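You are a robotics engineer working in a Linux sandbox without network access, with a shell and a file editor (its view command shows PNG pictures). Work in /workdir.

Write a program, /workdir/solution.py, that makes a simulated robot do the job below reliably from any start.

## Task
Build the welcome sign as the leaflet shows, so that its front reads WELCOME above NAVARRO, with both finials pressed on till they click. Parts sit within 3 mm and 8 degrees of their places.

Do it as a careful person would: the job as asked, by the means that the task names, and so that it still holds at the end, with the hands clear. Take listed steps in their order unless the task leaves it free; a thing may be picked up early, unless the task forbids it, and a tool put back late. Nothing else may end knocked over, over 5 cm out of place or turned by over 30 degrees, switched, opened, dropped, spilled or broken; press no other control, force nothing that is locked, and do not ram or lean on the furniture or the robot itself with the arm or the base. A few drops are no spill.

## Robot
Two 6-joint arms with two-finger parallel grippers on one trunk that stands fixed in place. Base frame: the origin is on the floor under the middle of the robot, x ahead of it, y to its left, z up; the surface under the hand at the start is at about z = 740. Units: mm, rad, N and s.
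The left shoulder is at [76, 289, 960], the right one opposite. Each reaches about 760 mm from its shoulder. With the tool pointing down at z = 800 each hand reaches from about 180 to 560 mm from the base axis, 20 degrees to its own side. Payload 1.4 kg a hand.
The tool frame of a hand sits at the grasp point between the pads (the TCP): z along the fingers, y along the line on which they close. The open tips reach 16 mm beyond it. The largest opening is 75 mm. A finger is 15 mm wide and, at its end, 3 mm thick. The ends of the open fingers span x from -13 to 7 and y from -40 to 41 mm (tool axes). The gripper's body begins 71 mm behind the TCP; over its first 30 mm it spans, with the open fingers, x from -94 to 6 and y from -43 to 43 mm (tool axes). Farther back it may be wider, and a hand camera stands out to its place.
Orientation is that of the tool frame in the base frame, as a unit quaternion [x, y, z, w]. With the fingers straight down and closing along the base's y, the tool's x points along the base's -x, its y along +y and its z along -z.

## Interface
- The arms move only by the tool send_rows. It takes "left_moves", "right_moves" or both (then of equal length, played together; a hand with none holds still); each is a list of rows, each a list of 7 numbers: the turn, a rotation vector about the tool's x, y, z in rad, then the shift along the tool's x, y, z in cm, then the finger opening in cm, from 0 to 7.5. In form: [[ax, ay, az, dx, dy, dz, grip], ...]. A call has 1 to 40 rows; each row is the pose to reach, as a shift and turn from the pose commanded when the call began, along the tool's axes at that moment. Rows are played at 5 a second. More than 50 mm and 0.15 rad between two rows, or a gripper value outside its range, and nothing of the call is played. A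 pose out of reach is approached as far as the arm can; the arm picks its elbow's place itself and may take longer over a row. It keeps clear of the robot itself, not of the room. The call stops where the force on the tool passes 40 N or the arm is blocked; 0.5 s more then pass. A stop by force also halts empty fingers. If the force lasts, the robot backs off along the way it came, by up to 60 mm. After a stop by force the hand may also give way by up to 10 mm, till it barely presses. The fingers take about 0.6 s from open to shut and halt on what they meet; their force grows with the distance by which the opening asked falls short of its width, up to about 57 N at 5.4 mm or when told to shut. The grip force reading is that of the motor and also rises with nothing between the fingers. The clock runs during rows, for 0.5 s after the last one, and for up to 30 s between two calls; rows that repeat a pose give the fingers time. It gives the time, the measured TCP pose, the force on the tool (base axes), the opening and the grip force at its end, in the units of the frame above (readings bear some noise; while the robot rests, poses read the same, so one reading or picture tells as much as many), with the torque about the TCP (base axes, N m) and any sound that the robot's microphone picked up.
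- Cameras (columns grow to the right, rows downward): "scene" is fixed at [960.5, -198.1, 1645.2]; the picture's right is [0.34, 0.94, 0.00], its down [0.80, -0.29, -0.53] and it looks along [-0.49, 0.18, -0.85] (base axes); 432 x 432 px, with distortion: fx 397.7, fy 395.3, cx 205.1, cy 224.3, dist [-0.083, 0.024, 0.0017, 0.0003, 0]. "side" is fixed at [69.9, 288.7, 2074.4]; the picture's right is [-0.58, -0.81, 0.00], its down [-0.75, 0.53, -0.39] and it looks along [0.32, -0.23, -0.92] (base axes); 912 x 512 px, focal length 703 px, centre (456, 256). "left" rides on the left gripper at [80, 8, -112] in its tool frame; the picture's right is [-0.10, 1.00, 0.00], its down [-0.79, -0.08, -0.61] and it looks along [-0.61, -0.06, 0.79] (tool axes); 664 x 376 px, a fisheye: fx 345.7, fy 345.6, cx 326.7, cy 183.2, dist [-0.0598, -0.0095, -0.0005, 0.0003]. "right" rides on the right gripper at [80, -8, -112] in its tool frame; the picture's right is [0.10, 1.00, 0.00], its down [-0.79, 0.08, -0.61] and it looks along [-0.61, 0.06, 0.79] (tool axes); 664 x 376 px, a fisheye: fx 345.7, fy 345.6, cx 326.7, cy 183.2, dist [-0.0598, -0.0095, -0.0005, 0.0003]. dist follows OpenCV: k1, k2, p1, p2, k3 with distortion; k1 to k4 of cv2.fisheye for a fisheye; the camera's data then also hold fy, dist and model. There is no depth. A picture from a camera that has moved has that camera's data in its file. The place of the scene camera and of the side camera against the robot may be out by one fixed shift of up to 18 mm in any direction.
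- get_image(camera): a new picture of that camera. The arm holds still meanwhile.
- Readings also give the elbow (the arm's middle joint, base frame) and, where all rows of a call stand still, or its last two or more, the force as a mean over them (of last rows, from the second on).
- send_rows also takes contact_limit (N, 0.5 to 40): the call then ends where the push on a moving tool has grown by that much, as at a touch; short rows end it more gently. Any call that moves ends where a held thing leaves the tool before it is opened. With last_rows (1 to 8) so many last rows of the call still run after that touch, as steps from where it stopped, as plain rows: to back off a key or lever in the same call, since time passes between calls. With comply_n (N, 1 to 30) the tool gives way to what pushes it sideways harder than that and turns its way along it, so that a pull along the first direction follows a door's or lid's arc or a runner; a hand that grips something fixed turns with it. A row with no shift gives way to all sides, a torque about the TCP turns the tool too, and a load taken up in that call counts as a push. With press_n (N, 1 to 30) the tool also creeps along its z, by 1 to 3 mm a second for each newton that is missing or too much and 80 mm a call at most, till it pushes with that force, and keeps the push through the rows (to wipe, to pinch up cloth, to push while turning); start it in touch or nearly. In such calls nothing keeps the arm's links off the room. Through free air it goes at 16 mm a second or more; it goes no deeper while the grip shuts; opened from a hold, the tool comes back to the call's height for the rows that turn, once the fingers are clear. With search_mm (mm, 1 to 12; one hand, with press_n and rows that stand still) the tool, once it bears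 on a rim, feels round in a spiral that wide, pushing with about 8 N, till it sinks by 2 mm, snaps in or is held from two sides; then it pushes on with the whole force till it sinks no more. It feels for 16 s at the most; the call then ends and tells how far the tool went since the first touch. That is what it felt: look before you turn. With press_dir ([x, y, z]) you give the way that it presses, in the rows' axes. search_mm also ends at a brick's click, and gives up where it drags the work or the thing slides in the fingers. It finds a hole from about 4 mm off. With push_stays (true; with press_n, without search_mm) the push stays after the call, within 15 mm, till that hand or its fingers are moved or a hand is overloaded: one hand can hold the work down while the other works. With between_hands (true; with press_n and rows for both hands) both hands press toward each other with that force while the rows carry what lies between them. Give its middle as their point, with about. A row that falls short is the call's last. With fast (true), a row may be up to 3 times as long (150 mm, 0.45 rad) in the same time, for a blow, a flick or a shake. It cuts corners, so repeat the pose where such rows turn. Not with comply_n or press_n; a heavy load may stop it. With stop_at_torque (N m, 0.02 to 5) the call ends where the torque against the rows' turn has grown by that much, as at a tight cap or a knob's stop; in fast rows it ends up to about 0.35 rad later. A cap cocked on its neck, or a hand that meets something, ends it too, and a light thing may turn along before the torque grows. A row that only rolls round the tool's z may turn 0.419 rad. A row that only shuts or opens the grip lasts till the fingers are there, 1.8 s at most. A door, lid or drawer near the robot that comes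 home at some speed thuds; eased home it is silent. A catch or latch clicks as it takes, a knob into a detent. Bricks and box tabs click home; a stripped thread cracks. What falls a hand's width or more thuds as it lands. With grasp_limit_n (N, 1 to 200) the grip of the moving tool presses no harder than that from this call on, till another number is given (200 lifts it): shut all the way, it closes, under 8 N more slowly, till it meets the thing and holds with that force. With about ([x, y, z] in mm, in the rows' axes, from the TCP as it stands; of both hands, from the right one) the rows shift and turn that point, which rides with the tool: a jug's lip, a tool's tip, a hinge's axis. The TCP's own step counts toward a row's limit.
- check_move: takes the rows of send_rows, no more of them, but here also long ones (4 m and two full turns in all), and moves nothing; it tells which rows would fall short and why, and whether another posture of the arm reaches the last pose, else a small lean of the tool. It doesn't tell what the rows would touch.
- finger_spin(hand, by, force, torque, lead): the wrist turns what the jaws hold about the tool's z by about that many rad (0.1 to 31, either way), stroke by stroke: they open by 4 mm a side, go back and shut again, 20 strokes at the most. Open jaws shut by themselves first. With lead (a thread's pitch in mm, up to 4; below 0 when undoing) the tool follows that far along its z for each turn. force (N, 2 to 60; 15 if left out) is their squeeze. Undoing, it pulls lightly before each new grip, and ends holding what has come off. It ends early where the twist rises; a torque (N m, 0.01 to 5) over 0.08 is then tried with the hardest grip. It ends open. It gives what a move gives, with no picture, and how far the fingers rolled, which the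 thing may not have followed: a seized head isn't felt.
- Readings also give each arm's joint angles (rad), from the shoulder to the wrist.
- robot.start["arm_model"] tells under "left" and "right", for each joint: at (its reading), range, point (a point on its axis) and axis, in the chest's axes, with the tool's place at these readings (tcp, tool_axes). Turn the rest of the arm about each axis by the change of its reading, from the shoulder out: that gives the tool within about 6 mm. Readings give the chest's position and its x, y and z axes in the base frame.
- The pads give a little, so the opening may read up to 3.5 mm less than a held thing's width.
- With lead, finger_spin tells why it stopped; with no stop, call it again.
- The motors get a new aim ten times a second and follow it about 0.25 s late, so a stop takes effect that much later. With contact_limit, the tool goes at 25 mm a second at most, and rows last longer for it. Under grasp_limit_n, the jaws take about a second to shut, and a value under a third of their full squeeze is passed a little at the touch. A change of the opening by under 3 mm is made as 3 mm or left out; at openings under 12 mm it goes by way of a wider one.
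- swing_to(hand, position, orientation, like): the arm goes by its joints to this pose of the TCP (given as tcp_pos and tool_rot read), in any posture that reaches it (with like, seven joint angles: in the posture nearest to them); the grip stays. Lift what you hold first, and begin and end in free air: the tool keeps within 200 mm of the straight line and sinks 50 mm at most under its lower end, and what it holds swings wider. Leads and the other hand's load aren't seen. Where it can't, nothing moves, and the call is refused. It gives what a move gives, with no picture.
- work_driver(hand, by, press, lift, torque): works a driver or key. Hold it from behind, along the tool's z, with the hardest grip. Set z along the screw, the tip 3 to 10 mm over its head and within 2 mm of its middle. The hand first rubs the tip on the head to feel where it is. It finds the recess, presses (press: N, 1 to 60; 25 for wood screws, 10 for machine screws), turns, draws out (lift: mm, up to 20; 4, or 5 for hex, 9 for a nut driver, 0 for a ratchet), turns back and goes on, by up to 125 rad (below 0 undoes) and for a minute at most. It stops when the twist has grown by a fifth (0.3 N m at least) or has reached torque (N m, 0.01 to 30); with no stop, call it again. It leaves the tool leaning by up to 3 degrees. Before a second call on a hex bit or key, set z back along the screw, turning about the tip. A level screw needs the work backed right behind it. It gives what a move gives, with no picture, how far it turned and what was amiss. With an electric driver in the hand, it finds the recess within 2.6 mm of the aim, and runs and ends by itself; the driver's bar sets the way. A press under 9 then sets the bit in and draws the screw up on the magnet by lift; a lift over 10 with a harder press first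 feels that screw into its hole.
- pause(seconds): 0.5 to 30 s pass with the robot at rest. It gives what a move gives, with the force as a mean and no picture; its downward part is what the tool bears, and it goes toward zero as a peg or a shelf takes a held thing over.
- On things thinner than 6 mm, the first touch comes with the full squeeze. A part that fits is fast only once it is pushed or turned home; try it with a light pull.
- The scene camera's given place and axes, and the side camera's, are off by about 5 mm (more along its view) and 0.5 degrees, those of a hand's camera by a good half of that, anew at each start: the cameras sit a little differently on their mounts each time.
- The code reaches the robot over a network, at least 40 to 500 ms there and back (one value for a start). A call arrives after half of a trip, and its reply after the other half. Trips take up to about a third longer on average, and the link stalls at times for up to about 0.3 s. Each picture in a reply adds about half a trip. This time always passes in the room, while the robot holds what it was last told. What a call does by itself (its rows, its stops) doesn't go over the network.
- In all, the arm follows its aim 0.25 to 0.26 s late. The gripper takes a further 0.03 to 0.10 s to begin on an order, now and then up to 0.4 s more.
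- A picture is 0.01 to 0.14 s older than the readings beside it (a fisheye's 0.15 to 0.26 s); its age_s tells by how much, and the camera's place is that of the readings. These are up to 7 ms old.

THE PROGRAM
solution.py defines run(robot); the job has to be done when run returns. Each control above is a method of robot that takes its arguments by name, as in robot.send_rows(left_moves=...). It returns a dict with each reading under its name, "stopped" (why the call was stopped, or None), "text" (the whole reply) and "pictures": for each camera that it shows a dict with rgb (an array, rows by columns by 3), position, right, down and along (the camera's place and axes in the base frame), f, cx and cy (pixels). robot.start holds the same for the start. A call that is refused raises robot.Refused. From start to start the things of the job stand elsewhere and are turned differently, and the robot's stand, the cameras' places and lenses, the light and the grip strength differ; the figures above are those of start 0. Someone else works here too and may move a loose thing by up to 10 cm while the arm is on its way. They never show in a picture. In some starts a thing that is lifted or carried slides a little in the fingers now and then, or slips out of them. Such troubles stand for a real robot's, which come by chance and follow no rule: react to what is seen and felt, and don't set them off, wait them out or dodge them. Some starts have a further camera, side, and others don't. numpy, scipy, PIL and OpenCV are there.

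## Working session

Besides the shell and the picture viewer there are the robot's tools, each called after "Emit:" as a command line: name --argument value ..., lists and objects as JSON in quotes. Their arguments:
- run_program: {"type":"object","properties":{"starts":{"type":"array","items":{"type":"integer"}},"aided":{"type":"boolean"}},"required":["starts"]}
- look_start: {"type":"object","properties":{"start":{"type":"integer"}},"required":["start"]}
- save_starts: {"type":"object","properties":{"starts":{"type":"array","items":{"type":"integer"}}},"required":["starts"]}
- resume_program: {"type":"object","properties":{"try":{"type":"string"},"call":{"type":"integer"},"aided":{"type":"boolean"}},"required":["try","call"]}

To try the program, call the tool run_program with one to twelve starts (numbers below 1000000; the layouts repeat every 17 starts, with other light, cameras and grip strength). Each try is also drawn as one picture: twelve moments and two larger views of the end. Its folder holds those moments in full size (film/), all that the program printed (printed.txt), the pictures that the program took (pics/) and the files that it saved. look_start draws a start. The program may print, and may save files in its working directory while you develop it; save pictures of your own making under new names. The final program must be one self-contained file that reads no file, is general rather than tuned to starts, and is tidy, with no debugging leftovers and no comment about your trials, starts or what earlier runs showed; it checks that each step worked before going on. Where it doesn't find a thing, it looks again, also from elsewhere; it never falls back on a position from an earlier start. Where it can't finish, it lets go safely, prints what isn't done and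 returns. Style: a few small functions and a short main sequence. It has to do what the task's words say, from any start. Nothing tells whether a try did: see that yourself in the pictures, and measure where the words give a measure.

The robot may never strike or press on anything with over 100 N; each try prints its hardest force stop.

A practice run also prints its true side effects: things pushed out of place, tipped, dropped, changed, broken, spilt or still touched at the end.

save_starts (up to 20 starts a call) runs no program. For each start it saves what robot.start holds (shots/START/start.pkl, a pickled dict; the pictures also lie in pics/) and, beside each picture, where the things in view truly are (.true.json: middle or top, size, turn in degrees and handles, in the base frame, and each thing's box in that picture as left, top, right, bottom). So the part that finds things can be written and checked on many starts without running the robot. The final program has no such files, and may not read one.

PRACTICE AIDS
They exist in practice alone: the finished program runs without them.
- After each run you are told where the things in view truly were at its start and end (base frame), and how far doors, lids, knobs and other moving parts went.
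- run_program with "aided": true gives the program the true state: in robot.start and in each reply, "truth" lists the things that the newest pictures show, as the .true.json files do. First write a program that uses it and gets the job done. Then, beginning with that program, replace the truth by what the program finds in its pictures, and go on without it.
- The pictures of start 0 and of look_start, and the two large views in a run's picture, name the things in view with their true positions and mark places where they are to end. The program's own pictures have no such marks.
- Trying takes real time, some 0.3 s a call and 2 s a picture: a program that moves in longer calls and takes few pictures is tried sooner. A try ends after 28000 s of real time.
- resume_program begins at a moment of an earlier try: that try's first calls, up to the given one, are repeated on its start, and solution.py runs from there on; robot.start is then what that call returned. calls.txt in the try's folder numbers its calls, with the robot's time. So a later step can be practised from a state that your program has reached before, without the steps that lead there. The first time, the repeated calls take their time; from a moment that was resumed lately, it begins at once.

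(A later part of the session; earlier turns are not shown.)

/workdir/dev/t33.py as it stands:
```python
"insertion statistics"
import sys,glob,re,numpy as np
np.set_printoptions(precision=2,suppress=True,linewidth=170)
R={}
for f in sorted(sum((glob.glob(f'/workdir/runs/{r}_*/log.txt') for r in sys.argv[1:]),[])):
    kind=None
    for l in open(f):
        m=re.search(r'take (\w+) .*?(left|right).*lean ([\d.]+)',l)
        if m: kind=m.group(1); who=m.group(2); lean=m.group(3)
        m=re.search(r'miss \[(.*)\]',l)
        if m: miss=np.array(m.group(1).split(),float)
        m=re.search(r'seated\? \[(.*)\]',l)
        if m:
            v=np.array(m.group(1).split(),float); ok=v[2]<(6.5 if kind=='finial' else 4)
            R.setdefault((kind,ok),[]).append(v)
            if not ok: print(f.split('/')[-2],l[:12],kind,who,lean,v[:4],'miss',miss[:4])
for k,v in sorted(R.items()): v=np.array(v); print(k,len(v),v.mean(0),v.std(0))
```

```bash
cd /workdir; cat src/10_geometry.py src/30_vision.py src/33_read.py
```

```text
"""Builds the welcome sign: WELCOME on the rail above NAVARRO on the base.

The arms first calibrate themselves on the sign's base. Every part is then found by fitting
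its edges in the hand cameras, before it is taken, while it is held and after it is let go.
Lengths are in mm, poses are 4 x 4 matrices in the robot's base frame.
"""
import contextlib
import copy
import functools
import itertools

import cv2
import numpy as np
from scipy.optimize import least_squares, linear_sum_assignment
from scipy.spatial.transform import Rotation

cv2.setNumThreads(1)

TABLE = 740.0
DICE = np.random.default_rng(0)


class Trouble(Exception):
    """A step did not work out, and is worth another try."""


class Stuck(Exception):
    """The job cannot be taken further."""


def log(*words):
    pass


# ---------------------------------------------------------------- poses

def pose(R=np.eye(3), p=(0, 0, 0)):
    M = np.eye(4)
    M[:3, :3], M[:3, 3] = R, p
    return M


def shift(x=0.0, y=0.0, z=0.0):
    return pose(p=(x, y, z))


def turn(x=0.0, y=0.0, z=0.0):
    """A turn given as a rotation vector in degrees."""
    return pose(cv2.Rodrigues(np.radians([x, y, z]))[0])


def nudge(step):
    """The pose for a shift (mm) and a rotation vector (degrees)."""
    return shift(*step[:3]) @ turn(*step[3:6])


def step_of(M):
    return np.r_[M[:3, 3], Rotation.from_matrix(M[:3, :3]).as_rotvec(degrees=True)]


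def inv(M):
    return np.linalg.inv(M)


def apply(M, points):
    return np.asarray(points, float) @ M[:3, :3].T + M[:3, 3]


def unit(v):
    return v / np.maximum(np.linalg.norm(v, axis=-1, keepdims=True), 1e-9)


def heading(M):
    """The direction of a pose's x axis on the table, in degrees."""
    return np.degrees(np.arctan2(M[1, 0], M[0, 0]))


def tilt(M):
    return np.degrees(np.arccos(np.clip(M[2, 2], -1, 1)))


def level(M, z):
    """The pose set upright at a height."""
    return shift(*M[:2, 3], z) @ turn(z=heading(M))


def blend(A, B, t):
    """The pose a share t of the straight way from A to B."""
    spin = step_of(inv(A) @ B)[3:] * t
    return pose((A @ turn(*spin))[:3, :3], A[:3, 3] + (B[:3, 3] - A[:3, 3]) * t)


def aim(position, yaw=0.0, lean=0.0):
    """A tool pose that points down and leans outward, toward the direction yaw."""
    return shift(*position) @ turn(z=yaw) @ turn(y=180 - lean)


def ramp(x, low, high):
    return np.clip((x - low) / (high - low), 0, 1)


# ---------------------------------------------------------------- kinematics

UPPER_ARM, FOREARM, FOREARM_BEND = 264.0, np.hypot(245, 60), np.degrees(np.arctan2(60, 245))
WRIST, REACH, CRANK = 74.0, 166.2, 44.0
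JOINT_LOW = np.array([-110, -85, FOREARM_BEND + 14, -86, -85, -115])
JOINT_HIGH = np.array([110, 115, 170, 86, 85, 115])


def hinge(axis, degrees):
    """Turns about the x, y or z axis (0, 1 or 2), for one angle or many."""
    i, j, angle = (axis + 1) % 3, (axis + 2) % 3, np.radians(degrees)
    M = np.zeros(np.shape(angle) + (4, 4))
    M[..., i, i] = M[..., j, j] = np.cos(angle)
    M[..., j, i], M[..., i, j], M[..., axis, axis], M[..., 3, 3] = np.sin(angle), -np.sin(angle), 1, 1
    return M


LINKS = ((2, shift(20)), (1, shift(z=UPPER_ARM) @ turn(y=-90)), (1, shift(245, 0, 60)), (1, shift(WRIST)),
         (2, np.eye(4)), (0, shift(REACH, 0, -CRANK) @ turn(y=90)))


def forward(side, q):
    """Tool poses for joint angles in degrees (one set or many); side is 1 for the left arm, -1 for the right."""
    M = shift(60, 300 * side, 960)
    for joint, (axis, link) in enumerate(LINKS):
        M = M @ hinge(axis, q[..., joint]) @ link
    return M


def inverse(side, M):
    """Joint angles for tool poses (one or many); a pose too far away gives a stretched arm."""
    x, y, z, p = (M[..., :3, i] for i in range(4))
    wx, wy, wz = np.moveaxis(p - REACH * z - CRANK * x - [60, 300 * side, 960], -1, 0)
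    swing = np.arctan2(wy, wx)
    out = np.stack([np.cos(swing), np.sin(swing), 0 * swing], -1)
    across = np.cross([0, 0, 1], out)
    yaw = np.arcsin(np.clip((z * across).sum(-1), -1, 1))
    pitch = np.arctan2(-z[..., 2], (z * out).sum(-1))
    up = out * np.sin(pitch)[..., None] + np.cos(pitch)[..., None] * [0, 0, 1]
    roll = np.arctan2((y * up).sum(-1), -(x * up).sum(-1))
    r, h = np.hypot(wx, wy) - 20 - WRIST * np.cos(pitch), wz + WRIST * np.sin(pitch)
    bend = np.arccos(np.clip((r * r + h * h - UPPER_ARM ** 2 - FOREARM ** 2) / (2 * UPPER_ARM * FOREARM), -1, 1))
    lift = np.arctan2(r, h) - np.arctan2(FOREARM * np.sin(bend), UPPER_ARM + FOREARM * np.cos(bend))
    elbow = bend + np.radians(FOREARM_BEND)
    return np.degrees(np.stack([swing, lift, elbow, pitch - lift - elbow + np.pi / 2, yaw, roll], -1))


# ---------------------------------------------------------------- pictures

def hand_hulls(opening):
    """Convex pieces, as points in the tool frame, that cover the gripper as its own camera sees it."""
    hulls = [list(itertools.product((-94, 9), np.linspace(-62, 62, 9), (-70, -105)))]
    for s in (-1, 1):
        rings = [[(x, s * (opening / 2 + y), z) for x in (back, 7) for y in (0, thick)] for z, back, thick in FINGER]
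        hulls += [a + b for a, b in zip(rings, rings[1:])]
    return [np.array(hull, float) for hull in hulls]


def table_colour(rgb):
    """The colour of the green table in a camera's picture."""
    smooth = cv2.GaussianBlur(rgb.astype(np.float32), (0, 0), 2) + 1
    red, green = smooth[..., 0], smooth[..., 1]
    lit = green > 50
    greenest = np.percentile((red / green)[lit], 15)
    return np.median(smooth[lit & (red / green < greenest + 0.06)], axis=0)


class View:
    """A hand camera's picture, with the camera's pose and maps of the colours in it."""

    def __init__(self, picture, camera, table, mount, opening):
        self.focal = np.array([picture["f"], picture["fy"]])
        self.middle, self.bend = np.array([picture["cx"], picture["cy"]]), np.array(picture["dist"])
        self.camera, self.tool = camera, camera @ inv(mount)
        self.rgb, self.balance = np.ascontiguousarray(picture["rgb"], np.uint8), np.float32([0.81, 1, 0.835] / table)
        red, green, blue = cv2.split(cv2.GaussianBlur(self.rgb * self.balance, (0, 0), 0.8) + 0.06)
        warm, cold = np.log(red / green), np.log(blue / green)
        neutral = ramp(warm, -0.13, -0.07) * ramp(warm, 0.16, 0.10) * ramp(cold, -0.3, -0.2)
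        brass = ramp(cold, -0.42, -0.55) * ramp(warm, 0.5, 0.4) * ramp(warm, -0.1, 0.0)
        colours = (neutral, ramp(warm, 0.15, 0.27), ramp(warm, 0.0, 0.08) * ramp(cold, -0.1, -0.2),
                   brass, ramp(warm, -0.07, -0.13) * (1 - brass), ramp(green, 0.75, 0.55))
        self.colours = [np.uint8(255 * colour) for colour in colours]
        self.lens = self.lens_mask()
        self.clear = blank(self.lens, (self.project(apply(self.tool, hull)) for hull in hand_hulls(opening)))
        self.clear = cv2.erode(self.clear, np.ones((3, 3)))

    def lens_mask(self):
        """Where the fisheye's circle holds a picture."""
        inside = np.zeros(self.rgb.shape[:2], np.uint8)
        cv2.circle(inside, tuple(int(c) for c in self.middle), int(0.93 * self.focal[0]), 255, -1)
        inside[:4], inside[-4:], inside[:, :4], inside[:, -4:] = 0, 0, 0, 0
        return inside

    @property
    def eye(self):
        return self.camera[:3, 3]

    def project(self, points):
        x, y, z = np.moveaxis((points - self.eye) @ self.camera[:3, :3], -1, 0)
        radius = np.hypot(x, y) + 1e-9
        angle = np.minimum(np.arctan2(radius, z), 1.45)
        scale = angle * np.polyval([*self.bend[::-1], 1], angle * angle) / radius
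        return np.stack([x * scale, y * scale], -1) * self.focal + self.middle

    def light(self, pixels):
        """The picture at these pixels, balanced so that the table has the same colour in every camera."""
        return sample(self.rgb, pixels, cv2.INTER_CUBIC) * 255 * self.balance

    def shows(self, points):
        """Which of the points lie in the picture and clear of the gripper."""
        return sample(self.clear, self.project(np.reshape(points, (1, -1, 3))))[0] > 0.99

    def pixels_at(self, height):
        """Where the places of the table's map, raised by a height, lie in the picture."""
        coarse = self.project(plane(shift(z=TABLE + height), MAP_X[::2] + CELL / 2, MAP_Y[::2] + CELL / 2))
        return cv2.resize(np.float32(coarse), (len(MAP_X), len(MAP_Y)))


def blank(mask, groups):
    """A copy of a mask, with the convex hull of each group of pixels set to 0."""
    mask = mask.copy()
    for pixels in groups:
        cv2.fillConvexPoly(mask, cv2.convexHull(np.int32(pixels.round())), 0)
    return mask


def sample(image, pixels, smooth=cv2.INTER_LINEAR):
    """The image's values, from 0 to 1, at pixels given as an array of shape (n, m, 2)."""
    return cv2.remap(image, np.float32(pixels), None, smooth) / np.float32(255)


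def plane(M, xs, ys):
    """The grid of points xs by ys in a pose's x-y plane."""
    return apply(M, np.stack([*np.meshgrid(xs, ys), np.zeros((len(ys), len(xs)))], -1))


# ---------------------------------------------------------------- fitting a shape's edges

STEP = 0.5
SWEEPS = np.kron(np.eye(6), np.linspace(-3.5, 3.5, 30)[:, None])


class Scan:
    """How strongly a view shows an edge along the normal of each visible edge sample of a shape."""

    def __init__(self, view, shape, where, others, reach):
        rows = shape.edges(apply(inv(where), view.eye))
        points = apply(where, rows[:, :3])
        pixels = view.project(points)
        clear = view.lens if isinstance(shape, Fingers) else view.clear
        seen = (sample(clear, pixels[None])[0] > 0.99) & ~blocked(points, view.eye, [Part(shape, where), *others])
        for part in (part for part in others if part.host and shape.holes):
            seen &= (rows[:, 9] != HOLE) | (distances(points, part) > 3)
        rows, self.points, self.pixels = rows[seen], points[seen], pixels[seen]
        self.count = len(rows)
        if not self.count:
            return
        along, inward = (view.project(self.points + 0.1 * rows[:, i:i + 3] @ where[:3, :3].T) - self.pixels for i in (3, 6))
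        along = unit(along)
        self.normals = along[:, ::-1] * [1, -1]
        self.normals *= np.where((self.normals * inward).sum(1) > 0, -1, 1)[:, None]
        self.offsets = np.arange(-reach - 3, reach + 3.01, STEP)
        across = self.pixels[:, None] + self.offsets[:, None] * self.normals[:, None]
        profile = sum(view.light(across + k * along[:, None]) for k in (-1, 0, 1)) / 3
        inside = np.zeros(across.shape[:2], np.float32)
        for colour in np.unique(rows[:, 10]).astype(int):
            inside[rows[:, 10] == colour] = sample(view.colours[colour], across[rows[:, 10] == colour])
        inside = np.maximum(inside, 0.8 * ramp(profile.max(-1), 0.2, 0.1))
        self.lit = profile.max((1, 2)) > 0.25
        drop = profile[:, 4:-8] - profile[:, 8:-4]
        self.slope = np.where(rows[:, 9:10] == HOLE, np.maximum(drop[..., 0], 0), np.linalg.norm(drop, axis=-1))
        fitting = np.maximum(inside[:, :-12], inside[:, 2:-10])
        fitting = np.where(rows[:, 9:10] == CREASE, np.minimum(fitting, inside[:, 10:-2]), fitting)
        level = np.minimum(profile[:, 4:-8].max(-1), profile[:, 8:-4].max(-1))
        self.strength = fitting * self.slope / (self.slope + 0.04 + 0.08 * level)
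        self.offsets = self.offsets[6:-6]
        arms = self.points - apply(where, middle_of(shape))
        moves = [np.eye(3)[i] for i in range(3)] + [np.radians(np.cross(np.eye(3)[i], arms)) for i in range(3)]
        self.gain = np.stack([((view.project(self.points + 0.1 * m) - self.pixels) * self.normals).sum(1) * 10
                              for m in moves], 1)

    def peaks(self):
        """Each sample's best edge: its offset in pixels and its strength."""
        before, at, after = self.slope[:, :-2], self.slope[:, 1:-1], self.slope[:, 2:]
        worth = self.strength[:, 1:-1] * ((at >= before) & (at > after))
        best = (worth * np.exp(-0.7 * (self.offsets[1:-1] / self.offsets[-1]) ** 2)).argmax(1)
        i = np.arange(self.count)
        a, b, c = before[i, best], at[i, best], after[i, best]
        finer = np.clip(0.5 * (a - c) / np.minimum(a - 2 * b + c, -1e-9), -1, 1)
        return self.offsets[best + 1] + finer * STEP, worth[i, best]


def moved(where, shape, step):
    """The pose after a step along and about the base frame's axes through the shape's middle."""
    middle = apply(where, middle_of(shape))
    return shift(*middle) @ nudge(step) @ shift(*-middle) @ where


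class Fit:
    """The pose at which a shape's edges lie best on those in the views.

    doubt holds the standard deviations of the guess, along and about the given axes. share tells
    how many of the visible edge samples were met, and count how many there are.
    """

    def __init__(self, views, shape, guess, doubt, others=(), axes=np.eye(3), search=True):
        self.shape, self.others, self.pose = shape, others, guess
        self.views = views
        self.spread = np.kron(np.eye(2), axes) * np.array(doubt, float)
        self.state, self.share, self.count = np.zeros(6), 0.0, 0
        if search:
            self.search(guess)
        for _ in range(5):
            if self.refine(guess, 3.5) < 0.5:
                break
        self.refine(guess, 2.0)

    def scans(self, reach):
        others = [part.along_with(self.shape, self.pose) for part in self.others]
        return [s for s in (Scan(v, self.shape, self.pose, others, reach) for v in self.views) if s.count]

    def search(self, guess):
        """Tries many poses within the doubt, ever closer around the best ones."""
        dice = np.random.default_rng(0)
        for width, reach in ((1.0, 24), (0.4, 10)):
            scans = self.scans(reach)
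            if not scans:
                return
            gain = np.vstack([s.gain for s in scans]) @ self.spread
            strength = np.vstack([s.strength for s in scans])
            telling = (gain @ inv(gain.T @ gain + 10 * np.eye(6)) * gain).sum(1)
            weight = (telling / telling.sum() + 1 / len(gain)) / 2
            tries = dice.normal(size=(700, 6)) * width
            for blur in (3, 2, 1.5, 1):
                soft = np.pad(cv2.GaussianBlur(np.float32(strength), (13, 1), blur), ((0, 0), (1, 1)))
                column = np.clip(np.rint((tries @ gain.T + reach) / STEP).astype(int) + 1, 0, soft.shape[1] - 1)
                worth = soft[np.arange(len(soft)), column] @ weight - 0.004 * ((self.state + tries) ** 2).sum(1)
                best = tries[np.argsort(-worth)[:14]]
                near = np.repeat(best, 22, 0) + dice.normal(size=(308, 6)) * 0.1 * width * blur
                tries = np.vstack([best, near, best[0] + SWEEPS * width])
            self.state = self.state + best[0]
            self.pose = moved(guess, self.shape, self.spread @ self.state)

    def refine(self, guess, reach):
        """Moves the edges onto the nearest ones seen; returns how many pixels they went."""
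        scans = self.scans(reach)
        self.count = sum(s.lit.sum() for s in scans)
        if not self.count:
            return 0
        gain = np.vstack([s.gain for s in scans]) @ self.spread
        offset, strength = np.hstack([s.peaks() for s in scans])
        change = np.zeros(6)
        for width in np.geomspace(reach / 2, reach / 4, 5):
            weight = ramp(strength, 0.15, 0.6) / (1 + ((offset - gain @ change) / width) ** 2) ** 2
            change = np.linalg.solve(gain.T @ (gain * weight[:, None]) + np.eye(6), gain.T @ (weight * offset) - self.state)
        self.state = self.state + change
        self.pose = moved(guess, self.shape, self.spread @ self.state)
        met = (strength > 0.3) & (np.abs(offset - gain @ change) < 0.8)
        self.share = met[np.hstack([s.lit for s in scans])].mean()
        return np.abs(gain @ change).max()

    @property
    def met(self):
        return self.share * self.count

    def good(self, share=0.55, count=25):
        return self.share >= share and self.count >= count
# ---------------------------------------------------------------- reading a block's letter

GLYPHS = {  # width and height in mm, and strokes as x-y digit pairs on a grid from 0 to 8
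    "A": (19, 22, "004880 2262"), "C": (19, 21, "827150301103051738587786"), "E": (16, 21, "80000888 0474"),
    "L": (15, 21, "080080"), "M": (18, 18, "0008418880"), "N": (16, 22, "00088088"),
    "O": (18, 19, "50718385775838170503113050"), "R": (17, 22, "00086887856303 4380"),
    "V": (19, 22, "084088"), "W": (20, 16, "0820476088")}
FACES = ((shift(0, -8, 29) @ turn(x=90), 1.0), (shift(0, 0, 46), 0.43))
FLIPS = (np.eye(4), turn(z=180), shift(z=46) @ turn(x=180), shift(z=46) @ turn(y=180))


def glyph(letter, size):
    """The letter as a dark-on-white picture of 27 by 29 pixels of a millimetre."""
    width, height, strokes = GLYPHS[letter]
    picture = np.full((29 * 4, 27 * 4), 255, np.uint8)
    for stroke in strokes.split():
        points = (np.array(list(stroke), float).reshape(-1, 2) / 8 - 0.5) * [width, -height] * size
        cv2.polylines(picture, [np.int32(points * 4 + [54, 58])], False, 0, 14, cv2.LINE_AA)
    return cv2.GaussianBlur(np.float32(cv2.resize(picture, (27, 29), interpolation=cv2.INTER_AREA)), (0, 0), 1.0)


TEMPLATES = {letter: [glyph(letter, size) for size in (0.92, 1.0, 1.08)] for letter in GLYPHS}


def letter_scores(view, where, others=()):
    """How well each letter matches the front and top of a block at this pose; above 0 speaks for it."""
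    scores = np.zeros(len(GLYPHS))
    for face, scale in FACES:
        grid = plane(where @ face, np.arange(-15, 16) * scale, np.arange(16, -17, -1) * scale)
        pixels = view.project(grid)
        detail = np.linalg.det([pixels[16, 17] - pixels[16, 16], pixels[17, 16] - pixels[16, 16]])
        inner = grid[5:-5:2, 5:-5:2].reshape(-1, 3)
        seen = (view.shows(inner) & ~blocked(inner, view.eye, others)).mean()
        if detail > 0.1 and seen > 0.9:
            picture = view.light(pixels).mean(-1)
            picture = np.minimum(picture / (cv2.blur(cv2.dilate(picture, np.ones((7, 7))), (7, 7)) + 0.02), 0.92)
            match = [max(cv2.matchTemplate(picture, t, cv2.TM_CCOEFF_NORMED).max() for t in sizes) for sizes in TEMPLATES.values()]
            scores += (np.array(match) * ramp(picture[5:-5, 5:-5].std(), 0.02, 0.05) - 0.5) * min(detail, 1)
    return scores
```

```bash
cd /workdir; cat src/40_arm.py src/45_calibrate.py; cat dev/harness.py dev/drop.py dev/full.py dev/build.sh
```

```text
# ---------------------------------------------------------------- the arms

OPEN, EMPTY = 75.0, 6.0
STIFFNESS = np.array([80, 80, 80, 10, 10, 10])  # N m for each rad by which a joint is commanded past where it stands
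STICTION = np.array([0.4, 0.55, -0.55, 1, 1, 1])  # degrees of shaking that free the joints of their friction
ERROR_DOUBT = np.array([0.7, 1, 1.5, 2.5, 2, 2] + [0.4, 0.4] + [10, 6, 4] + [1, 1, 1, 0.4, 0.4, 0.4])
NO_FORCE = np.zeros(3)


def camera_of(picture):
    axes = np.array([picture["right"], picture["down"], picture["along"]]).T
    return pose(Rotation.from_matrix(axes).as_matrix(), picture["position"])


def from_robot(tools, mount):
    """The room that the hand and its camera have to the robot's stand and shoulders."""
    x, y, z = np.moveaxis((tools @ mount)[..., :3, 3], -1, 0)
    from_stand = np.hypot(np.maximum(x - 160, 0), np.maximum(z - 843, 0)) - 30
    return np.min([from_stand, np.hypot(x - 60, np.abs(y) - 300) - 110, tools[..., 0, 3] - 192], axis=0)


def eased(count):
    share = np.arange(1, count + 1) / count
    return share * share * (3 - 2 * share)


def row_count(start, goal, pace):
    step = step_of(inv(start) @ goal)
    return int(1.5 * max(np.linalg.norm(step[:3]) / pace, np.linalg.norm(step[3:]) / min(pace / 2, 7))) + 1


class Arm:
    """One arm with its camera. All its poses are true ones, corrected by the calibration."""

    def __init__(self, robot, name, side):
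        self.robot, self.name, self.side = robot, name, side
        self.error, self.droop, self.strain, self.heard = np.zeros(len(ERROR_DOUBT)), np.zeros(6), 0, ""
        self.note(robot.start)
        picture = robot.start["pictures"][name]
        self.given_mount = self.mount = inv(self.read) @ camera_of(picture)
        self.table = table_colour(picture["rgb"])
        self.command, self.goal, self.grip, self.held, self.hold = self.read, self.pose, OPEN, None, None
        self.rest = aim((280, 420 * side, 955), 0, 5)

    def note(self, reply):
        self.reply = reply
        self.read = pose(Rotation.from_quat(reply[self.name + "_tool_rot"]).as_matrix(), reply[self.name + "_tcp_pos"])
        self.pose = self.corrected(self.read, self.error)
        self.opening = reply[self.name + "_gripper_width"]
        self.heard += str(reply.get("heard", ""))

    @staticmethod
    def joint_error(q, error):
        """Offsets of the joints and their sag under the arm's weight."""
        return error[:6] + [0, error[6] * np.sin(np.radians(q[1])), 0, error[7] * np.sin(np.radians(q[1:4].sum())), 0, 0]

    def corrected(self, read, error):
        q = inverse(self.side, read)
        true = forward(self.side, q + self.joint_error(q, error)) @ inv(forward(self.side, q)) @ read
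        return shift(*error[8:11]) @ true @ nudge(error[11:])

    def true_joints(self, goals):
        return inverse(self.side, shift(*-self.error[8:11]) @ goals @ inv(nudge(self.error[11:])))

    def joints(self, goal):
        """The joints' readings with the tool at the goal, or as near as they allow."""
        q = self.true_joints(goal)
        return np.clip(q - self.joint_error(q, self.error), JOINT_LOW - 1.5, JOINT_HIGH + 1.5)

    def tool_at(self, q):
        return self.corrected(forward(self.side, q), self.error)

    def from_robot(self, q):
        """The room to the robot's body at these joint readings, both as it is read and as it truly is."""
        true = shift(*self.error[8:11]) @ forward(self.side, q + self.error[:6])
        return np.minimum(from_robot(forward(self.side, q), self.given_mount), from_robot(true, self.mount) + 5)

    def leeway(self, goals):
        """Degrees that the nearest joint has left to its limit; below 0 a goal is out of reach or too near the robot."""
        q = self.true_joints(goals) - self.error[:6]
        return np.minimum(np.minimum(q - JOINT_LOW, JOINT_HIGH - q).min(-1), self.from_robot(q) - 2)

    def give(self, q, force, lever=NO_FORCE):
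        """Degrees by which the soft joints give when the tool pushes with a force (N) at a lever from the TCP."""
        here = forward(self.side, q)
        moves = [forward(self.side, q + np.degrees(1e-4) * joint) @ inv(here) for joint in np.eye(6)]
        point = here[:3, 3] + lever
        return np.degrees([(apply(move, point) - point) @ force / 0.1 for move in moves] / STIFFNESS)

    def call(self, control, **arguments):
        try:
            return getattr(self.robot, control)(**arguments)
        except self.robot.Refused as refusal:
            self.goal = self.corrected(self.command, self.error)
            raise Trouble(f"{control} was refused: {refusal}") from refusal

    def look(self):
        picture = self.call("get_image", camera=self.name)["pictures"][self.name]
        read = camera_of(picture) @ inv(self.given_mount)
        view = View(picture, self.corrected(read, self.error) @ self.mount, self.table, self.mount, self.opening)
        view.read, self.read, self.pose = read, read, view.tool
        return view

    def anchor(self):
        """Commands the arm outright, in free air, since rows count from the last commanded pose."""
        self.note(self.call("swing_to", hand=self.name, position=self.command[:3, 3].tolist(),
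                            orientation=Rotation.from_matrix(self.command[:3, :3]).as_quat().tolist()))

    def play(self, angles):
        """Plays joint angles, one set a row."""
        if self.from_robot(np.array(angles)).min() < min(self.from_robot(inverse(self.side, self.read)) - 6, -8):
            self.goal = self.corrected(self.command, self.error)
            raise Trouble(f"the {self.name} hand would come too near the robot")
        self.strain = 0
        commands = in_small_steps(self.command, [forward(self.side, q + self.droop) for q in angles])
        for first in range(0, len(commands), 40):
            steps = [step_of(inv(self.command) @ command) for command in commands[first:first + 40]]
            rows = [[*np.radians(s[3:]).tolist(), *(s[:3] / 10).tolist(), float(self.grip) / 10] for s in steps]
            self.note(self.call("send_rows", **{self.name + "_moves": rows}))
            self.command = commands[first:first + 40][-1]
            if self.reply["stopped"] or "out of reach" in self.reply["text"]:
                short, self.command = np.linalg.norm((self.command - self.read)[:3, 3]), self.read
                if self.reply["stopped"] or short > 12:
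                    self.goal = self.pose
                    raise Trouble(self.reply["stopped"] or f"the {self.name} arm fell short of its goal")
        if self.held and self.opening < EMPTY:
            raise Trouble(f"the {self.held} has slipped out of the fingers")

    def move(self, goal, pace=40.0):
        """Moves the tool along a straight line, by about pace mm a row at most."""
        angles = [self.joints(blend(self.goal, goal, share)) for share in eased(row_count(self.goal, goal, pace))]
        self.goal = goal
        self.play(angles + angles[-1:])

    def feel(self, *steps, lever=NO_FORCE, shake=0.7, calm=10):
        """Goes through steps of (goal, force, rows), shaking the joints so that friction bends neither way nor force."""
        angles, start, strain = [], self.goal, self.strain
        for goal, force, count in steps:
            give = self.give(self.joints(goal), force, lever)
            angles += [self.joints(blend(start, goal, t)) + strain + (give - strain) * t for t in np.arange(1, count + 1) / count]
            start, strain = goal, give
        sizes = np.r_[np.full(len(angles), shake), np.linspace(shake, 0, calm + 1)]
        angles, self.goal = angles + angles[-1:] * (calm + 1), start
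        self.play([q + STICTION * size * (-1) ** (i // 2) for i, (q, size) in enumerate(zip(angles, sizes))])
        self.strain = strain

    def settle(self, goal):
        """Brings the tool to a goal in free air as exactly as can be, and learns how far the arm droops there."""
        for _ in range(3):
            self.feel((goal, NO_FORCE, row_count(self.goal, goal, 12)))
            log("   settled", goal[:3, 3] - self.pose[:3, 3], self.droop)
            self.droop = np.clip(self.droop + 0.65 * (self.joints(goal) - inverse(self.side, self.read)), -2.5, 2.5)
            if np.linalg.norm(goal[:3, 3] - self.pose[:3, 3]) < 2.5:
                return

        self.grip = opening
        self.play([self.joints(self.goal)] * 4)


def in_small_steps(start, commands):
    """The commands with rows put in wherever a step would be too long for one."""
    rows = []
    for command in commands:
        step = step_of(inv(start) @ command)
        count = int(max(np.linalg.norm(step[:3]) / 48, np.linalg.norm(step[3:]) / 8)) + 1
        rows += [blend(start, command, (i + 1) / count) for i in range(count)]
        start = command
    return rows
# ---------------------------------------------------------------- calibration

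UNCALIBRATED = (10, 9, 9, 2.2, 2.2, 2.5)
HIGH = 935.0


def looking_at(arm, point, yaw, lean, distance):
    """The tool pose from which the camera sees the point clear of the fingers."""
    tool = aim((0, 0, 0), yaw, lean)
    return shift(*(point - apply(tool @ arm.mount, np.array([0, -0.25, 0.97]) * distance))) @ tool


def first_sight_of_base(arm):
    for x, y, yaw, lean in ((440, 120, -10, 22), (330, 80, -10, 8), (400, 160, -25, 12), (330, 0, 0, 15)):
        arm.move(aim((x, y * arm.side, HIGH + 25), yaw * arm.side, lean))
        view = arm.look()
        fit = find_base(view, UNCALIBRATED)
        if fit:
            return view, fit.pose
    raise Trouble("the sign's base was not found")


def varied_outlooks(arm, view, base, count):
    """Tool poses that show the whole base, in postures as unlike as can be, in a handy order."""
    outline = apply(base, BASE.edges(np.array([0, 0, 200]))[::4, :3])
    goals = []
    for yaw, lean, along, across, far in np.random.default_rng(0).uniform((-75, -5, -80, -50, 200), (35, 45, 80, 50, 390), (900, 5)):
        goal = looking_at(arm, apply(base, [along, across, 0]), yaw * arm.side, lean, far)
        if goal[2, 3] > HIGH - 20 and goal[1, 3] * arm.side > -60 and goal[0, 3] < base[0, 3] + 40 and arm.leeway(goal) > 4:
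            if view.shows(apply(view.tool @ inv(goal), outline)).mean() > 0.88:
                goals.append(goal)
    angles = inverse(arm.side, np.array([view.tool] + goals))
    apart = np.linalg.norm(angles[:, None] - angles, axis=-1)
    chosen, tour = [0], [0]
    for _ in goals[:count]:
        chosen.append(apart[chosen].min(0).argmax())
    while len(tour) < len(chosen):
        tour.append(min(set(chosen) - set(tour), key=lambda i: apart[tour[-1], i]))
    return [goals[i - 1] for i in tour[1:]]


def calibration_views(arm):
    """Views of the base from many sides, each with the base's pose in it."""
    view, base = first_sight_of_base(arm)
    sights = []
    for goal in varied_outlooks(arm, view, base, 10):
        arm.move(goal)
        view = arm.look()
        fit = Fit([view], BASE, base, UNCALIBRATED)
        fit = fit if fit.good(0.78, 200) else find_base(view, UNCALIBRATED)
        if fit and fit.good(0.7, 200):
            sights.append((view, base := fit.pose))
    arm.move(arm.rest)
    return sights


def calibrate_mount(arm, views):
    """Finds where the camera sits against the fingers."""
    fits = [(view, Fit([view], Fingers(), view.tool, (4, 4, 4, 0, 0, 0))) for view in views]
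    shifts = [(inv(view.tool) @ fit.pose)[:3, 3] for view, fit in fits if fit.good(0.6)]
    if shifts:
        arm.mount = shift(*-np.median(shifts, axis=0)) @ arm.mount


def calibrate(arms):
    """Finds the errors of both arms' joints and returns the pose of the base."""
    for arm in arms:
        arm.anchor()
        arm.move(arm.rest)
    for _ in range(3):
        sights = [calibration_views(arm) for arm in arms]
        if min(map(len, sights)) < 5:
            continue
        for arm, seen in zip(arms, sights):
            calibrate_mount(arm, [view for view, _ in seen])
        first = sights[0][0][1]
        doubt = np.r_[ERROR_DOUBT, ERROR_DOUBT]

        def base_at(x):
            return shift(x[-3], x[-2], TABLE + 26) @ turn(z=x[-1])

        def misfits(x):
            return np.array([step_of(inv(base_at(x) @ inv(base) @ view.camera @ inv(arm.mount)) @ arm.corrected(view.read, error))
                             for arm, seen, error in zip(arms, sights, np.split(x[:-3], 2)) for view, base in seen])

        x = np.r_[0 * doubt, first[:2, 3], heading(first)]
        for loss in ("linear", "soft_l1"):
            x = least_squares(lambda x: np.r_[(misfits(x) / [1, 1, 1, 0.2, 0.2, 0.2]).ravel(), x[:-3] / doubt],
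                              x, loss=loss, f_scale=1.5, diff_step=None, x_scale=np.r_[doubt, 3, 3, 1], max_nfev=8).x
        log("calibration", len(sights[0]), len(sights[1]), np.median(np.abs(misfits(x)), 0), np.abs(misfits(x)).max(0), x[:6], x[17:23])
        if np.percentile(np.linalg.norm(misfits(x)[:, :3], axis=1), 80) < 3:
            for arm, error in zip(arms, np.split(x[:-3], 2)):
                arm.error = error
                arm.note(arm.reply)
                arm.goal = arm.corrected(arm.command, error)
            return base_at(x)
    raise Trouble("the arms could not be calibrated on the sign's base")
"development wrapper: logging, call counting, saved views"
import sys; sys.path.insert(0,'/workdir/dev')
from dbg import *
import os
class Wrap:
    def __init__(s,robot,n=0): s._r=robot; s.start=robot.start; s.Refused=robot.Refused; s.n=n; s.t=0; s.truth=robot.start.get('truth')
    def __getstate__(s): return {'n':s.n}
    def __getattr__(s,name):
        if name.startswith('_'): raise AttributeError(name)
        def f(**kw):
            s.n+=1
            try: r=getattr(s._r,name)(**kw)
            except s.Refused as e: print(f'[{s.n}] REFUSED',name,e); raise
            s.t=r.get('t',s.t); s.truth=r.get('truth',s.truth)
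            extra={k:v for k,v in r.items() if k not in KNOWN and 'allow a turn' not in k and 'mean force' not in k}
            extra={k:v for k,v in extra.items() if not k.startswith('stop')}
            if r['stopped'] or extra: print(f'[{s.n}] {name} stopped={str(r["stopped"])[:110]} {str(extra)[:170]}')
            return r
        return f
KNOWN={'stopped','text','t','pictures','taken','truth','chest position','chest axes'}|{h+k for h in('left','right') for k in ('_tcp_pos','_tool_rot','_ft_force','_wrist_torque','_gripper_width','_finger_force','_joint angles','_elbow')}
W=None
def fmt(w):
    if isinstance(w,np.ndarray) and w.shape==(4,4): return f'{w[:3,3].round(1)}/{heading(w):.1f}/{tilt(w):.1f}'
    if isinstance(w,(float,np.floating)): return f'{w:.2f}'
    return str(w)
def log(*w): print(f'[{W.n} {W.t:.0f}s]',*map(fmt,w),flush=True)
def setup(robot,n=0):
    global W
    W=Wrap(robot,n); sign.log=log
    old=Arm.look; os.makedirs('views',exist_ok=True)
    def look(arm):
        v=old(arm); v.n=W.n
        pickle.dump(dict(camera=v.camera,table=arm.table,mount=arm.mount,opening=arm.opening,name=arm.name,read=v.read),open(f'views/{W.n:03d}.pkl','wb')); return v
    Arm.look=look
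    return W
def save(name,obj): pickle.dump((W.n,obj),open(f'{name}.pkl','wb')); log('saved',name)
def restore(path,robot):
    n,obj=pickle.load(open(path,'rb')); w=setup(robot,n); return w,obj
import traceback
def checkpoints():
    "saves the scene before each task step as sNNN.pkl (NNN = call number)"
    for name in ('advance',):
        def wrap(f,name=name):
            def g(scene):
                pickle.dump((W.n,scene),open(f's{W.n:04d}.pkl','wb')); log('==',name,len(steps_left(scene)))
                if len(steps_left(scene))<=STOP[0]: raise Stuck('stop for dev')
                return f(scene)
            return g
        setattr(sign,name,wrap(getattr(sign,name)))
STOP=[-1]
def resumed(robot,run,n):
    w,scene=restore(f'/workdir/runs/{run}/s{n:04d}.pkl',robot)
    for a in scene.arms: a.robot=w; a.strain=getattr(a,'strain',0); a.heard=''
    scene.tried=[]; scene.finished=False
    for p in scene.parts: p.clicked=getattr(p,'clicked',False)
    checkpoints(); return w,scene
def quiet(f,*a):
    "prints to a file only; the last lines go to the reply"
    import contextlib
    with open('log.txt','w',buffering=1) as out, contextlib.redirect_stdout(out):
        try: f(*a)
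        except Stuck as e: print('STUCK',e)
        except Exception: traceback.print_exc(file=out)
    L=open('log.txt').read().splitlines()
    print('\n'.join(l[:150] for l in [l for l in L[:-2] if 'TROUBLE' in l or 'not done' in l][-8:]+L[-2:]))

def drops(plan,seed=0):
    "dev only: lets go of the held part at a random moment of its carry; plan(part, count of lifts) says when"
    rng=np.random.default_rng(seed); old=Arm.play; state={'held':None,'rows':None,'n':0}
    def play(arm,angles):
        if arm.held is not state['held'] and (arm.held or arm is state.get('arm')):
            state.update(held=arm.held,arm=arm,rows=None)
            if arm.held and arm.held.shape is not BASE:
                state['n']+=1; state['rows']=plan(arm.held,state['n'],rng)
        if arm.held and state['rows'] is not None:
            k=state['rows']
            if k>=len(angles): state['rows']-=len(angles)
            else:
                state['rows']=None; part=arm.held
                if k>1: old(arm,angles[:k-1])
                arm.grip=arm.opening+6; arm.held=None
                old(arm,angles[max(k-1,0):k+2]); log('DEV DROP',part,part.pose)
                arm.grip=0; old(arm,[angles[min(k+1,len(angles)-1)]]*3); arm.held=part; arm.goal=arm.corrected(arm.command,arm.error)
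                raise Trouble('dev drop')
        return old(arm,angles)
    Arm.play=play
import sys; sys.path.insert(0,'/workdir/dev')
from harness import *
def run(robot):
    w=setup(robot); checkpoints(); done=set()
    def plan(part,n,rng):
        key=(part.shape.name,part.letter)
        p={'letter':.22,'post':.5,'finial':.5,'rail':.35}[key[0]]
        if key in done or rng.random()>p: return None
        done.add(key); return int(rng.integers(3,28))
    drops(plan,int(robot.start['left_tcp_pos'][0]*10)); quiet(sign.run,w)
import sys; sys.path.insert(0,'/workdir/dev')
from harness import *
def run(robot):
    w=setup(robot); checkpoints(); quiet(sign.run,w)
#!/bin/bash
cd /workdir/src; python3 - <<'PY'
import glob
open('/workdir/dev/sign.py','w').write('\n\n'.join(open(f).read().strip('\n')+'\n' for f in sorted(glob.glob('[0-9]*.py'))))
PY
python3 /workdir/dev/final.py
```

```bash
cd /workdir/runs; for s in 17 19 21 22; do echo "=== $s"; grep -E "TROUBLE|DEV DROP|lost|found|STUCK|not done|built" 029_start$s/log.txt | awk 'NR>20' | cut -c1-170 | head -70; done; cd ../dev; python3 t33.py 029
```

```text
=== 17
[192 377s] DEV DROP letter R [444.8 303.1 787.6]/-80.2/0.2
[193 378s] TROUBLE dev drop
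[193 378s] lost letter R [444.9 303.2 787.5]/-80.3/0.3
[211 402s] found letter [437.8 300.7 739.9]/-81.6/0.2 2.61
[270 543s] DEV DROP post [610.4 323.1 781. ]/-104.8/2.5
[271 545s] TROUBLE dev drop
[271 545s] lost post [609.1 321.2 781. ]/-105.0/2.7
[289 570s] found post [666.8 378.4 751.9]/-133.9/90.3 2.26
[323 664s] lost post [666.8 378.4 751.9]/-133.9/90.3
[323 664s] TROUBLE no hand can bring the post to its place
[340 689s] found post [667.4 379.1 751.9]/-133.7/90.3 2.30
[340 689s] lost post [667.4 379.1 751.9]/-133.7/90.3
[340 689s] TROUBLE no hand can bring the post to its place
[356 711s] found post [667.6 379.2 751.9]/-133.8/90.2 2.26
[356 711s] lost post [667.6 379.2 751.9]/-133.8/90.2
[356 711s] TROUBLE no hand can bring the post to its place
[372 734s] found post [667.4 378.7 751.9]/-133.8/90.3 2.22
[372 734s] lost post [667.4 378.7 751.9]/-133.8/90.3
[372 734s] TROUBLE no hand can bring the post to its place
[388 757s] found post [667.7 378.6 751.8]/-133.9/90.2 2.26
[388 757s] lost post [667.7 378.6 751.8]/-133.9/90.2
[388 757s] TROUBLE no hand can bring the post to its place
[404 780s] found post [667.2 379.2 751.9]/-133.8/90.2 2.26
[404 780s] lost post [667.2 379.2 751.9]/-133.8/90.2
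[404 780s] TROUBLE no hand can bring the post to its place
[420 802s] found post [667.7 378.5 751.9]/-133.9/90.2 2.21
[420 802s] lost post [667.7 378.5 751.9]/-133.9/90.2
[420 802s] TROUBLE no hand can bring the post to its place
[436 826s] found post [667.6 378.6 751.9]/-133.7/90.3 2.19
[436 826s] lost post [667.6 378.6 751.9]/-133.7/90.3
[436 826s] TROUBLE no hand can bring the post to its place
[452 850s] found post [667.5 378.6 751.9]/-133.8/90.2 2.24
[452 850s] lost post [667.5 378.6 751.9]/-133.8/90.2
[452 850s] TROUBLE no hand can bring the post to its place
[468 873s] found post [667.8 378.7 751.9]/-133.7/90.3 2.26
[468 873s] lost post [667.8 378.7 751.9]/-133.7/90.3
[468 873s] TROUBLE no hand can bring the post to its place
[484 896s] found post [667.4 379.  751.9]/-133.7/90.3 2.24
[484 896s] lost post [667.4 379.  751.9]/-133.7/90.3
[484 896s] TROUBLE no hand can bring the post to its place
[500 919s] found post [666.5 379.4 751.8]/-133.8/90.2 2.22
[500 919s] lost post [666.5 379.4 751.8]/-133.8/90.2
[500 919s] TROUBLE no hand can bring the post to its place
[516 942s] found post [667.1 379.2 751.9]/-133.7/90.2 2.25
[516 942s] lost post [667.1 379.2 751.9]/-133.7/90.2
[516 942s] TROUBLE no hand can bring the post to its place
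[532 965s] found post [667.9 378.8 751.9]/-133.7/90.3 2.21
[532 965s] lost post [667.9 378.8 751.9]/-133.7/90.3
[532 965s] TROUBLE no hand can bring the post to its place
[548 988s] found post [667.6 379.2 751.9]/-133.8/90.3 2.24
[548 988s] lost post [667.6 379.2 751.9]/-133.8/90.3
[548 988s] TROUBLE no hand can bring the post to its place
[564 1012s] found post [667.6 379.2 751.9]/-133.6/90.2 2.31
[564 1012s] lost post [667.6 379.2 751.9]/-133.6/90.2
[564 1012s] TROUBLE no hand can bring the post to its place
[580 1035s] found post [667.5 378.4 751.9]/-133.6/90.4 2.24
[580 1035s] lost post [667.5 378.4 751.9]/-133.6/90.4
[580 1035s] TROUBLE no hand can bring the post to its place
[596 1057s] found post [668.7 378.6 751.8]/-133.7/90.1 2.26
[596 1057s] lost post [668.7 378.6 751.8]/-133.7/90.1
[596 1057s] TROUBLE no hand can bring the post to its place
[612 1080s] found post [667.7 378.9 751.9]/-133.7/90.2 2.20
[612 1080s] lost post [667.7 378.9 751.9]/-133.7/90.2
[612 1080s] TROUBLE no hand can bring the post to its place
The sign is not done: no hand can bring the post to its place. Still to be put in: post, rail, finial, finial, letter W, letter E, letter L, letter C, letter O, letter M,
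=== 19
[142 253s] TROUBLE dev drop
[142 253s] lost letter A [545.  294.8 881.1]/-61.0/0.4
[154 270s] found holder [692.5 258.6 740.2]/-66.0/0.0 1.78
[160 278s] found letter [537.4 295.  739.8]/-61.6/0.5 2.72
[268 546s] lost post [707.7 227.9 751.4]/25.1/0.6
[268 546s] TROUBLE the post is not where it was
[284 570s] found post [710.5 227.8 749.8]/-65.2/0.2 2.35
[301 617s] lost post [ 546.2 -129.7  740. ]/-88.2/0.0
[322 655s] found post [ 543.7 -117.9  751.8]/-178.3/90.2 2.26
[327 673s] lost post [675.2 292.6 752.5]/23.1/0.3
[327 673s] TROUBLE the post is not where it was
[343 694s] found post [679.1 291.3 749.9]/-66.9/0.2 2.43
[352 718s] DEV DROP post [ 538.3 -139.   786.1]/-53.4/9.1
[353 719s] TROUBLE dev drop
[353 719s] lost post [ 537.5 -140.3  786.4]/-53.4/8.9
[372 747s] found post [ 608.1 -147.1  751.5]/-17.4/90.0 2.42
[377 766s] lost post [ 543.7 -117.9  751.8]/141.8/90.2
[377 766s] TROUBLE the post is not where it was
[394 791s] found post [ 545.7 -119.4  751.9]/-178.7/90.4 2.29
[506 1088s] DEV DROP finial [ 595.4 -241.6  789.9]/-89.2/2.4
[507 1090s] TROUBLE dev drop
[507 1090s] lost finial [ 595.1 -241.3  790.1]/-89.2/2.4
[527 1123s] found finial [ 592.1 -249.7  747.7]/-95.5/84.5 2.61
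[759 1704s] DEV DROP letter E [ 455.4 -273.   816.4]/-106.3/1.5
[760 1706s] TROUBLE dev drop
[760 1706s] lost letter E [ 455.2 -273.1  816.3]/-106.3/1.5
[780 1736s] found letter [ 398.8 -288.8  748. ]/-40.3/90.0 3.00
The sign is built.
=== 21
[137 255s] DEV DROP letter V [285.3 296.1 769.7]/-5.0/0.6
[138 257s] TROUBLE dev drop
[138 257s] lost letter V [285.8 296.4 770.7]/-5.0/0.7
[158 291s] found letter [280.6 296.1 739.9]/-4.4/0.0 3.00
[213 431s] lost finial [ 503.  -352.5  740. ]/-90.6/0.1
[240 478s] found finial [ 516.2 -430.1  740. ]/-139.0/0.2 2.64
[369 831s] DEV DROP finial [452.7 103.9 894.1]/-105.3/2.0
[370 833s] TROUBLE dev drop
[370 833s] lost finial [452.7 104.6 893.7]/-105.2/1.9
[390 866s] found finial [428.2 108.  765.9]/-109.7/0.0 0.50
[393 874s] lost finial [428.2 108.  765.9]/-94.7/0.0
[393 874s] TROUBLE the finial is not where it was
[429 939s] found finial [434.4  98.7 766. ]/-120.2/0.0 0.51
[432 948s] lost finial [422.3  90.1 760.7]/-90.6/0.0
[432 948s] TROUBLE the finial is not where it was
[450 980s] found finial [420.3 103.2 765.9]/-109.8/0.0 0.53
[453 987s] lost finial [420.3 103.2 765.9]/-94.8/0.0
[453 987s] TROUBLE the finial is not where it was
[471 1020s] found finial [419.9 103.7 765.9]/-119.7/0.0 0.54
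[476 1032s] TROUBLE the fingers closed to 0 mm on the finial
[485 1056s] lost finial [417.5 102.  764.8]/-89.8/0.0
[485 1056s] TROUBLE the finial is not where it was
[521 1122s] found finial [434.8  97.  766. ]/-120.3/0.0 0.61
[524 1131s] lost finial [420.5 103.  760.6]/-90.1/0.0
[524 1131s] TROUBLE the finial is not where it was
[542 1164s] found finial [420.7 101.5 765.9]/-110.0/0.0 0.53
[547 1176s] TROUBLE the fingers closed to 0 mm on the finial
[558 1206s] TROUBLE the fingers closed to 0 mm on the finial
[569 1235s] TROUBLE the fingers closed to 0 mm on the finial
[580 1265s] TROUBLE the fingers closed to 0 mm on the finial
[589 1288s] lost finial [415.3 101.  761.2]/-95.0/0.0
[589 1288s] TROUBLE the finial is not where it was
[623 1343s] found finial [447.5 108.8 765.9]/-160.1/0.0 0.54
[668 1463s] lost finial [447.5 108.8 765.9]/-160.1/0.0
[668 1463s] TROUBLE no hand can bring the finial to its place
[704 1532s] found finial [443.4 110.5 765.9]/-159.8/0.0 0.51
[708 1546s] lost finial [443.4 110.5 765.9]/5.2/0.0
[708 1546s] TROUBLE the finial is not where it was
[745 1615s] found finial [447.4 108.  766. ]/-160.2/0.0 0.55
[745 1615s] lost finial [447.4 108.  766. ]/-160.2/0.0
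[745 1615s] TROUBLE no hand can bring the finial to its place
[937 1940s] found finial [444.7 109.6 765.9]/-159.7/0.0 0.60
[937 1940s] lost finial [444.7 109.6 765.9]/-159.7/0.0
[937 1940s] TROUBLE no hand can bring the finial to its place
[1027 2098s] found finial [448.7 108.9 766. ]/-159.8/0.0 0.55
[1035 2125s] TROUBLE the fingers closed to 0 mm on the finial
[1039 2134s] lost finial [451.2 102.1 762.6]/-70.0/0.0
[1039 2134s] TROUBLE no hand can bring the finial to its place
[1056 2164s] found finial [576.6  33.5 752.2]/-18.3/90.0 1.99
[1066 2198s] TROUBLE the finial cannot be set down there as it is held
[1154 2417s] TROUBLE the right arm fell short of its goal
The sign is not done: the right arm fell short of its goal. Still to be put in: letter L, letter C, letter O, letter M, letter E.
=== 22
[90 140s] TROUBLE the rail is not where it was
[100 153s] found rail [391.1 117.1 762.1]/-74.4/0.0 2.88
[195 389s] DEV DROP letter A [427.9  46.1 775.8]/-93.7/12.7
[196 391s] TROUBLE dev drop
[196 391s] lost letter A [427.9  46.1 775.9]/-94.1/12.8
[215 418s] found letter [376.4  39.  785.9]/-81.2/179.9 2.55
[215 418s] found holder [461.8 116.1 766. ]/-94.3/0.0 0.60
[219 435s] lost holder [461.8 116.1 766. ]/-94.3/0.0
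[337 734s] lost post [765.2 407.1 751.6]/30.9/1.2
[337 734s] TROUBLE the post is not where it was
[347 749s] found holder [781.  376.6 740.1]/-61.4/0.1 1.68
[353 757s] found post [768.  408.3 749.2]/-60.8/0.2 2.43
[376 814s] DEV DROP post [558.1 -73.6 787.4]/-44.1/1.1
[377 815s] TROUBLE dev drop
[377 815s] lost post [559.6 -72.9 791.2]/-44.0/1.0
[397 849s] found post [ 622.2 -115.8  751.6]/-21.9/90.1 2.51
[429 936s] lost post [815.8 343.5 740.1]/-60.9/0.1
[429 936s] TROUBLE no hand can bring the post to its place
[446 962s] found post [801.8 343.3 749.2]/-58.6/0.4 2.56
[507 1115s] DEV DROP finial [375.5 226.9 893.2]/20.5/0.3
[508 1116s] TROUBLE dev drop
[508 1116s] lost finial [375.4 227.5 892.3]/20.6/0.3
[527 1151s] found finial [599.1  97.8 752.2]/-170.8/90.0 2.52
[587 1312s] TROUBLE the finial has slid in the fingers
[590 1317s] TROUBLE the finial cannot be set down there as it is held
[593 1321s] TROUBLE the finial cannot be set down there as it is held
[596 1325s] TROUBLE the finial cannot be set down there as it is held
[614 1366s] TROUBLE the finial has slid in the fingers
[617 1374s] TROUBLE the finial cannot be set down there as it is held
[620 1383s] TROUBLE the finial cannot be set down there as it is held
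[623 1388s] TROUBLE the finial cannot be set down there as it is held
[626 1392s] TROUBLE the finial cannot be set down there as it is held
[629 1402s] TROUBLE the finial cannot be set down there as it is held
[632 1411s] TROUBLE the finial cannot be set down there as it is held
[635 1415s] TROUBLE the finial cannot be set down there as it is held
[638 1422s] TROUBLE the finial cannot be set down there as it is held
[641 1429s] TROUBLE the finial cannot be set down there as it is held
[644 1434s] TROUBLE the finial cannot be set down there as it is held
The sign is not done: the finial cannot be set down there as it is held. Still to be put in: finial, letter W, letter E, letter L, letter C, letter O, letter M, letter E.
029_start19 [120 210s]   letter left 25.19 [-0.92  1.19 12.85  0.72] miss [ 1.17 -0.14 -0.71 -0.53]
('finial', np.True_) 6 [-0.57 -0.34  1.99 -0.01 -0.09 -0.01] [0.59 1.04 0.47 0.11 0.12 0.13]
('letter', np.False_) 1 [-0.92  1.19 12.85  0.72  0.55 -0.3 ] [0. 0. 0. 0. 0. 0.]
('letter', np.True_) 47 [-0.17 -0.89 -0.92 -0.11  0.06 -0.02] [0.64 1.07 0.91 0.24 0.17 0.15]
('post', np.True_) 9 [ 0.21 -1.84 -0.55 -0.19  0.03  0.01] [0.53 0.51 0.84 0.14 0.14 0.17]
('rail', np.True_) 4 [-0.17 -1.44 -0.31 -0.22  0.09  0.09] [0.63 0.37 0.51 0.06 0.14 0.23]
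```

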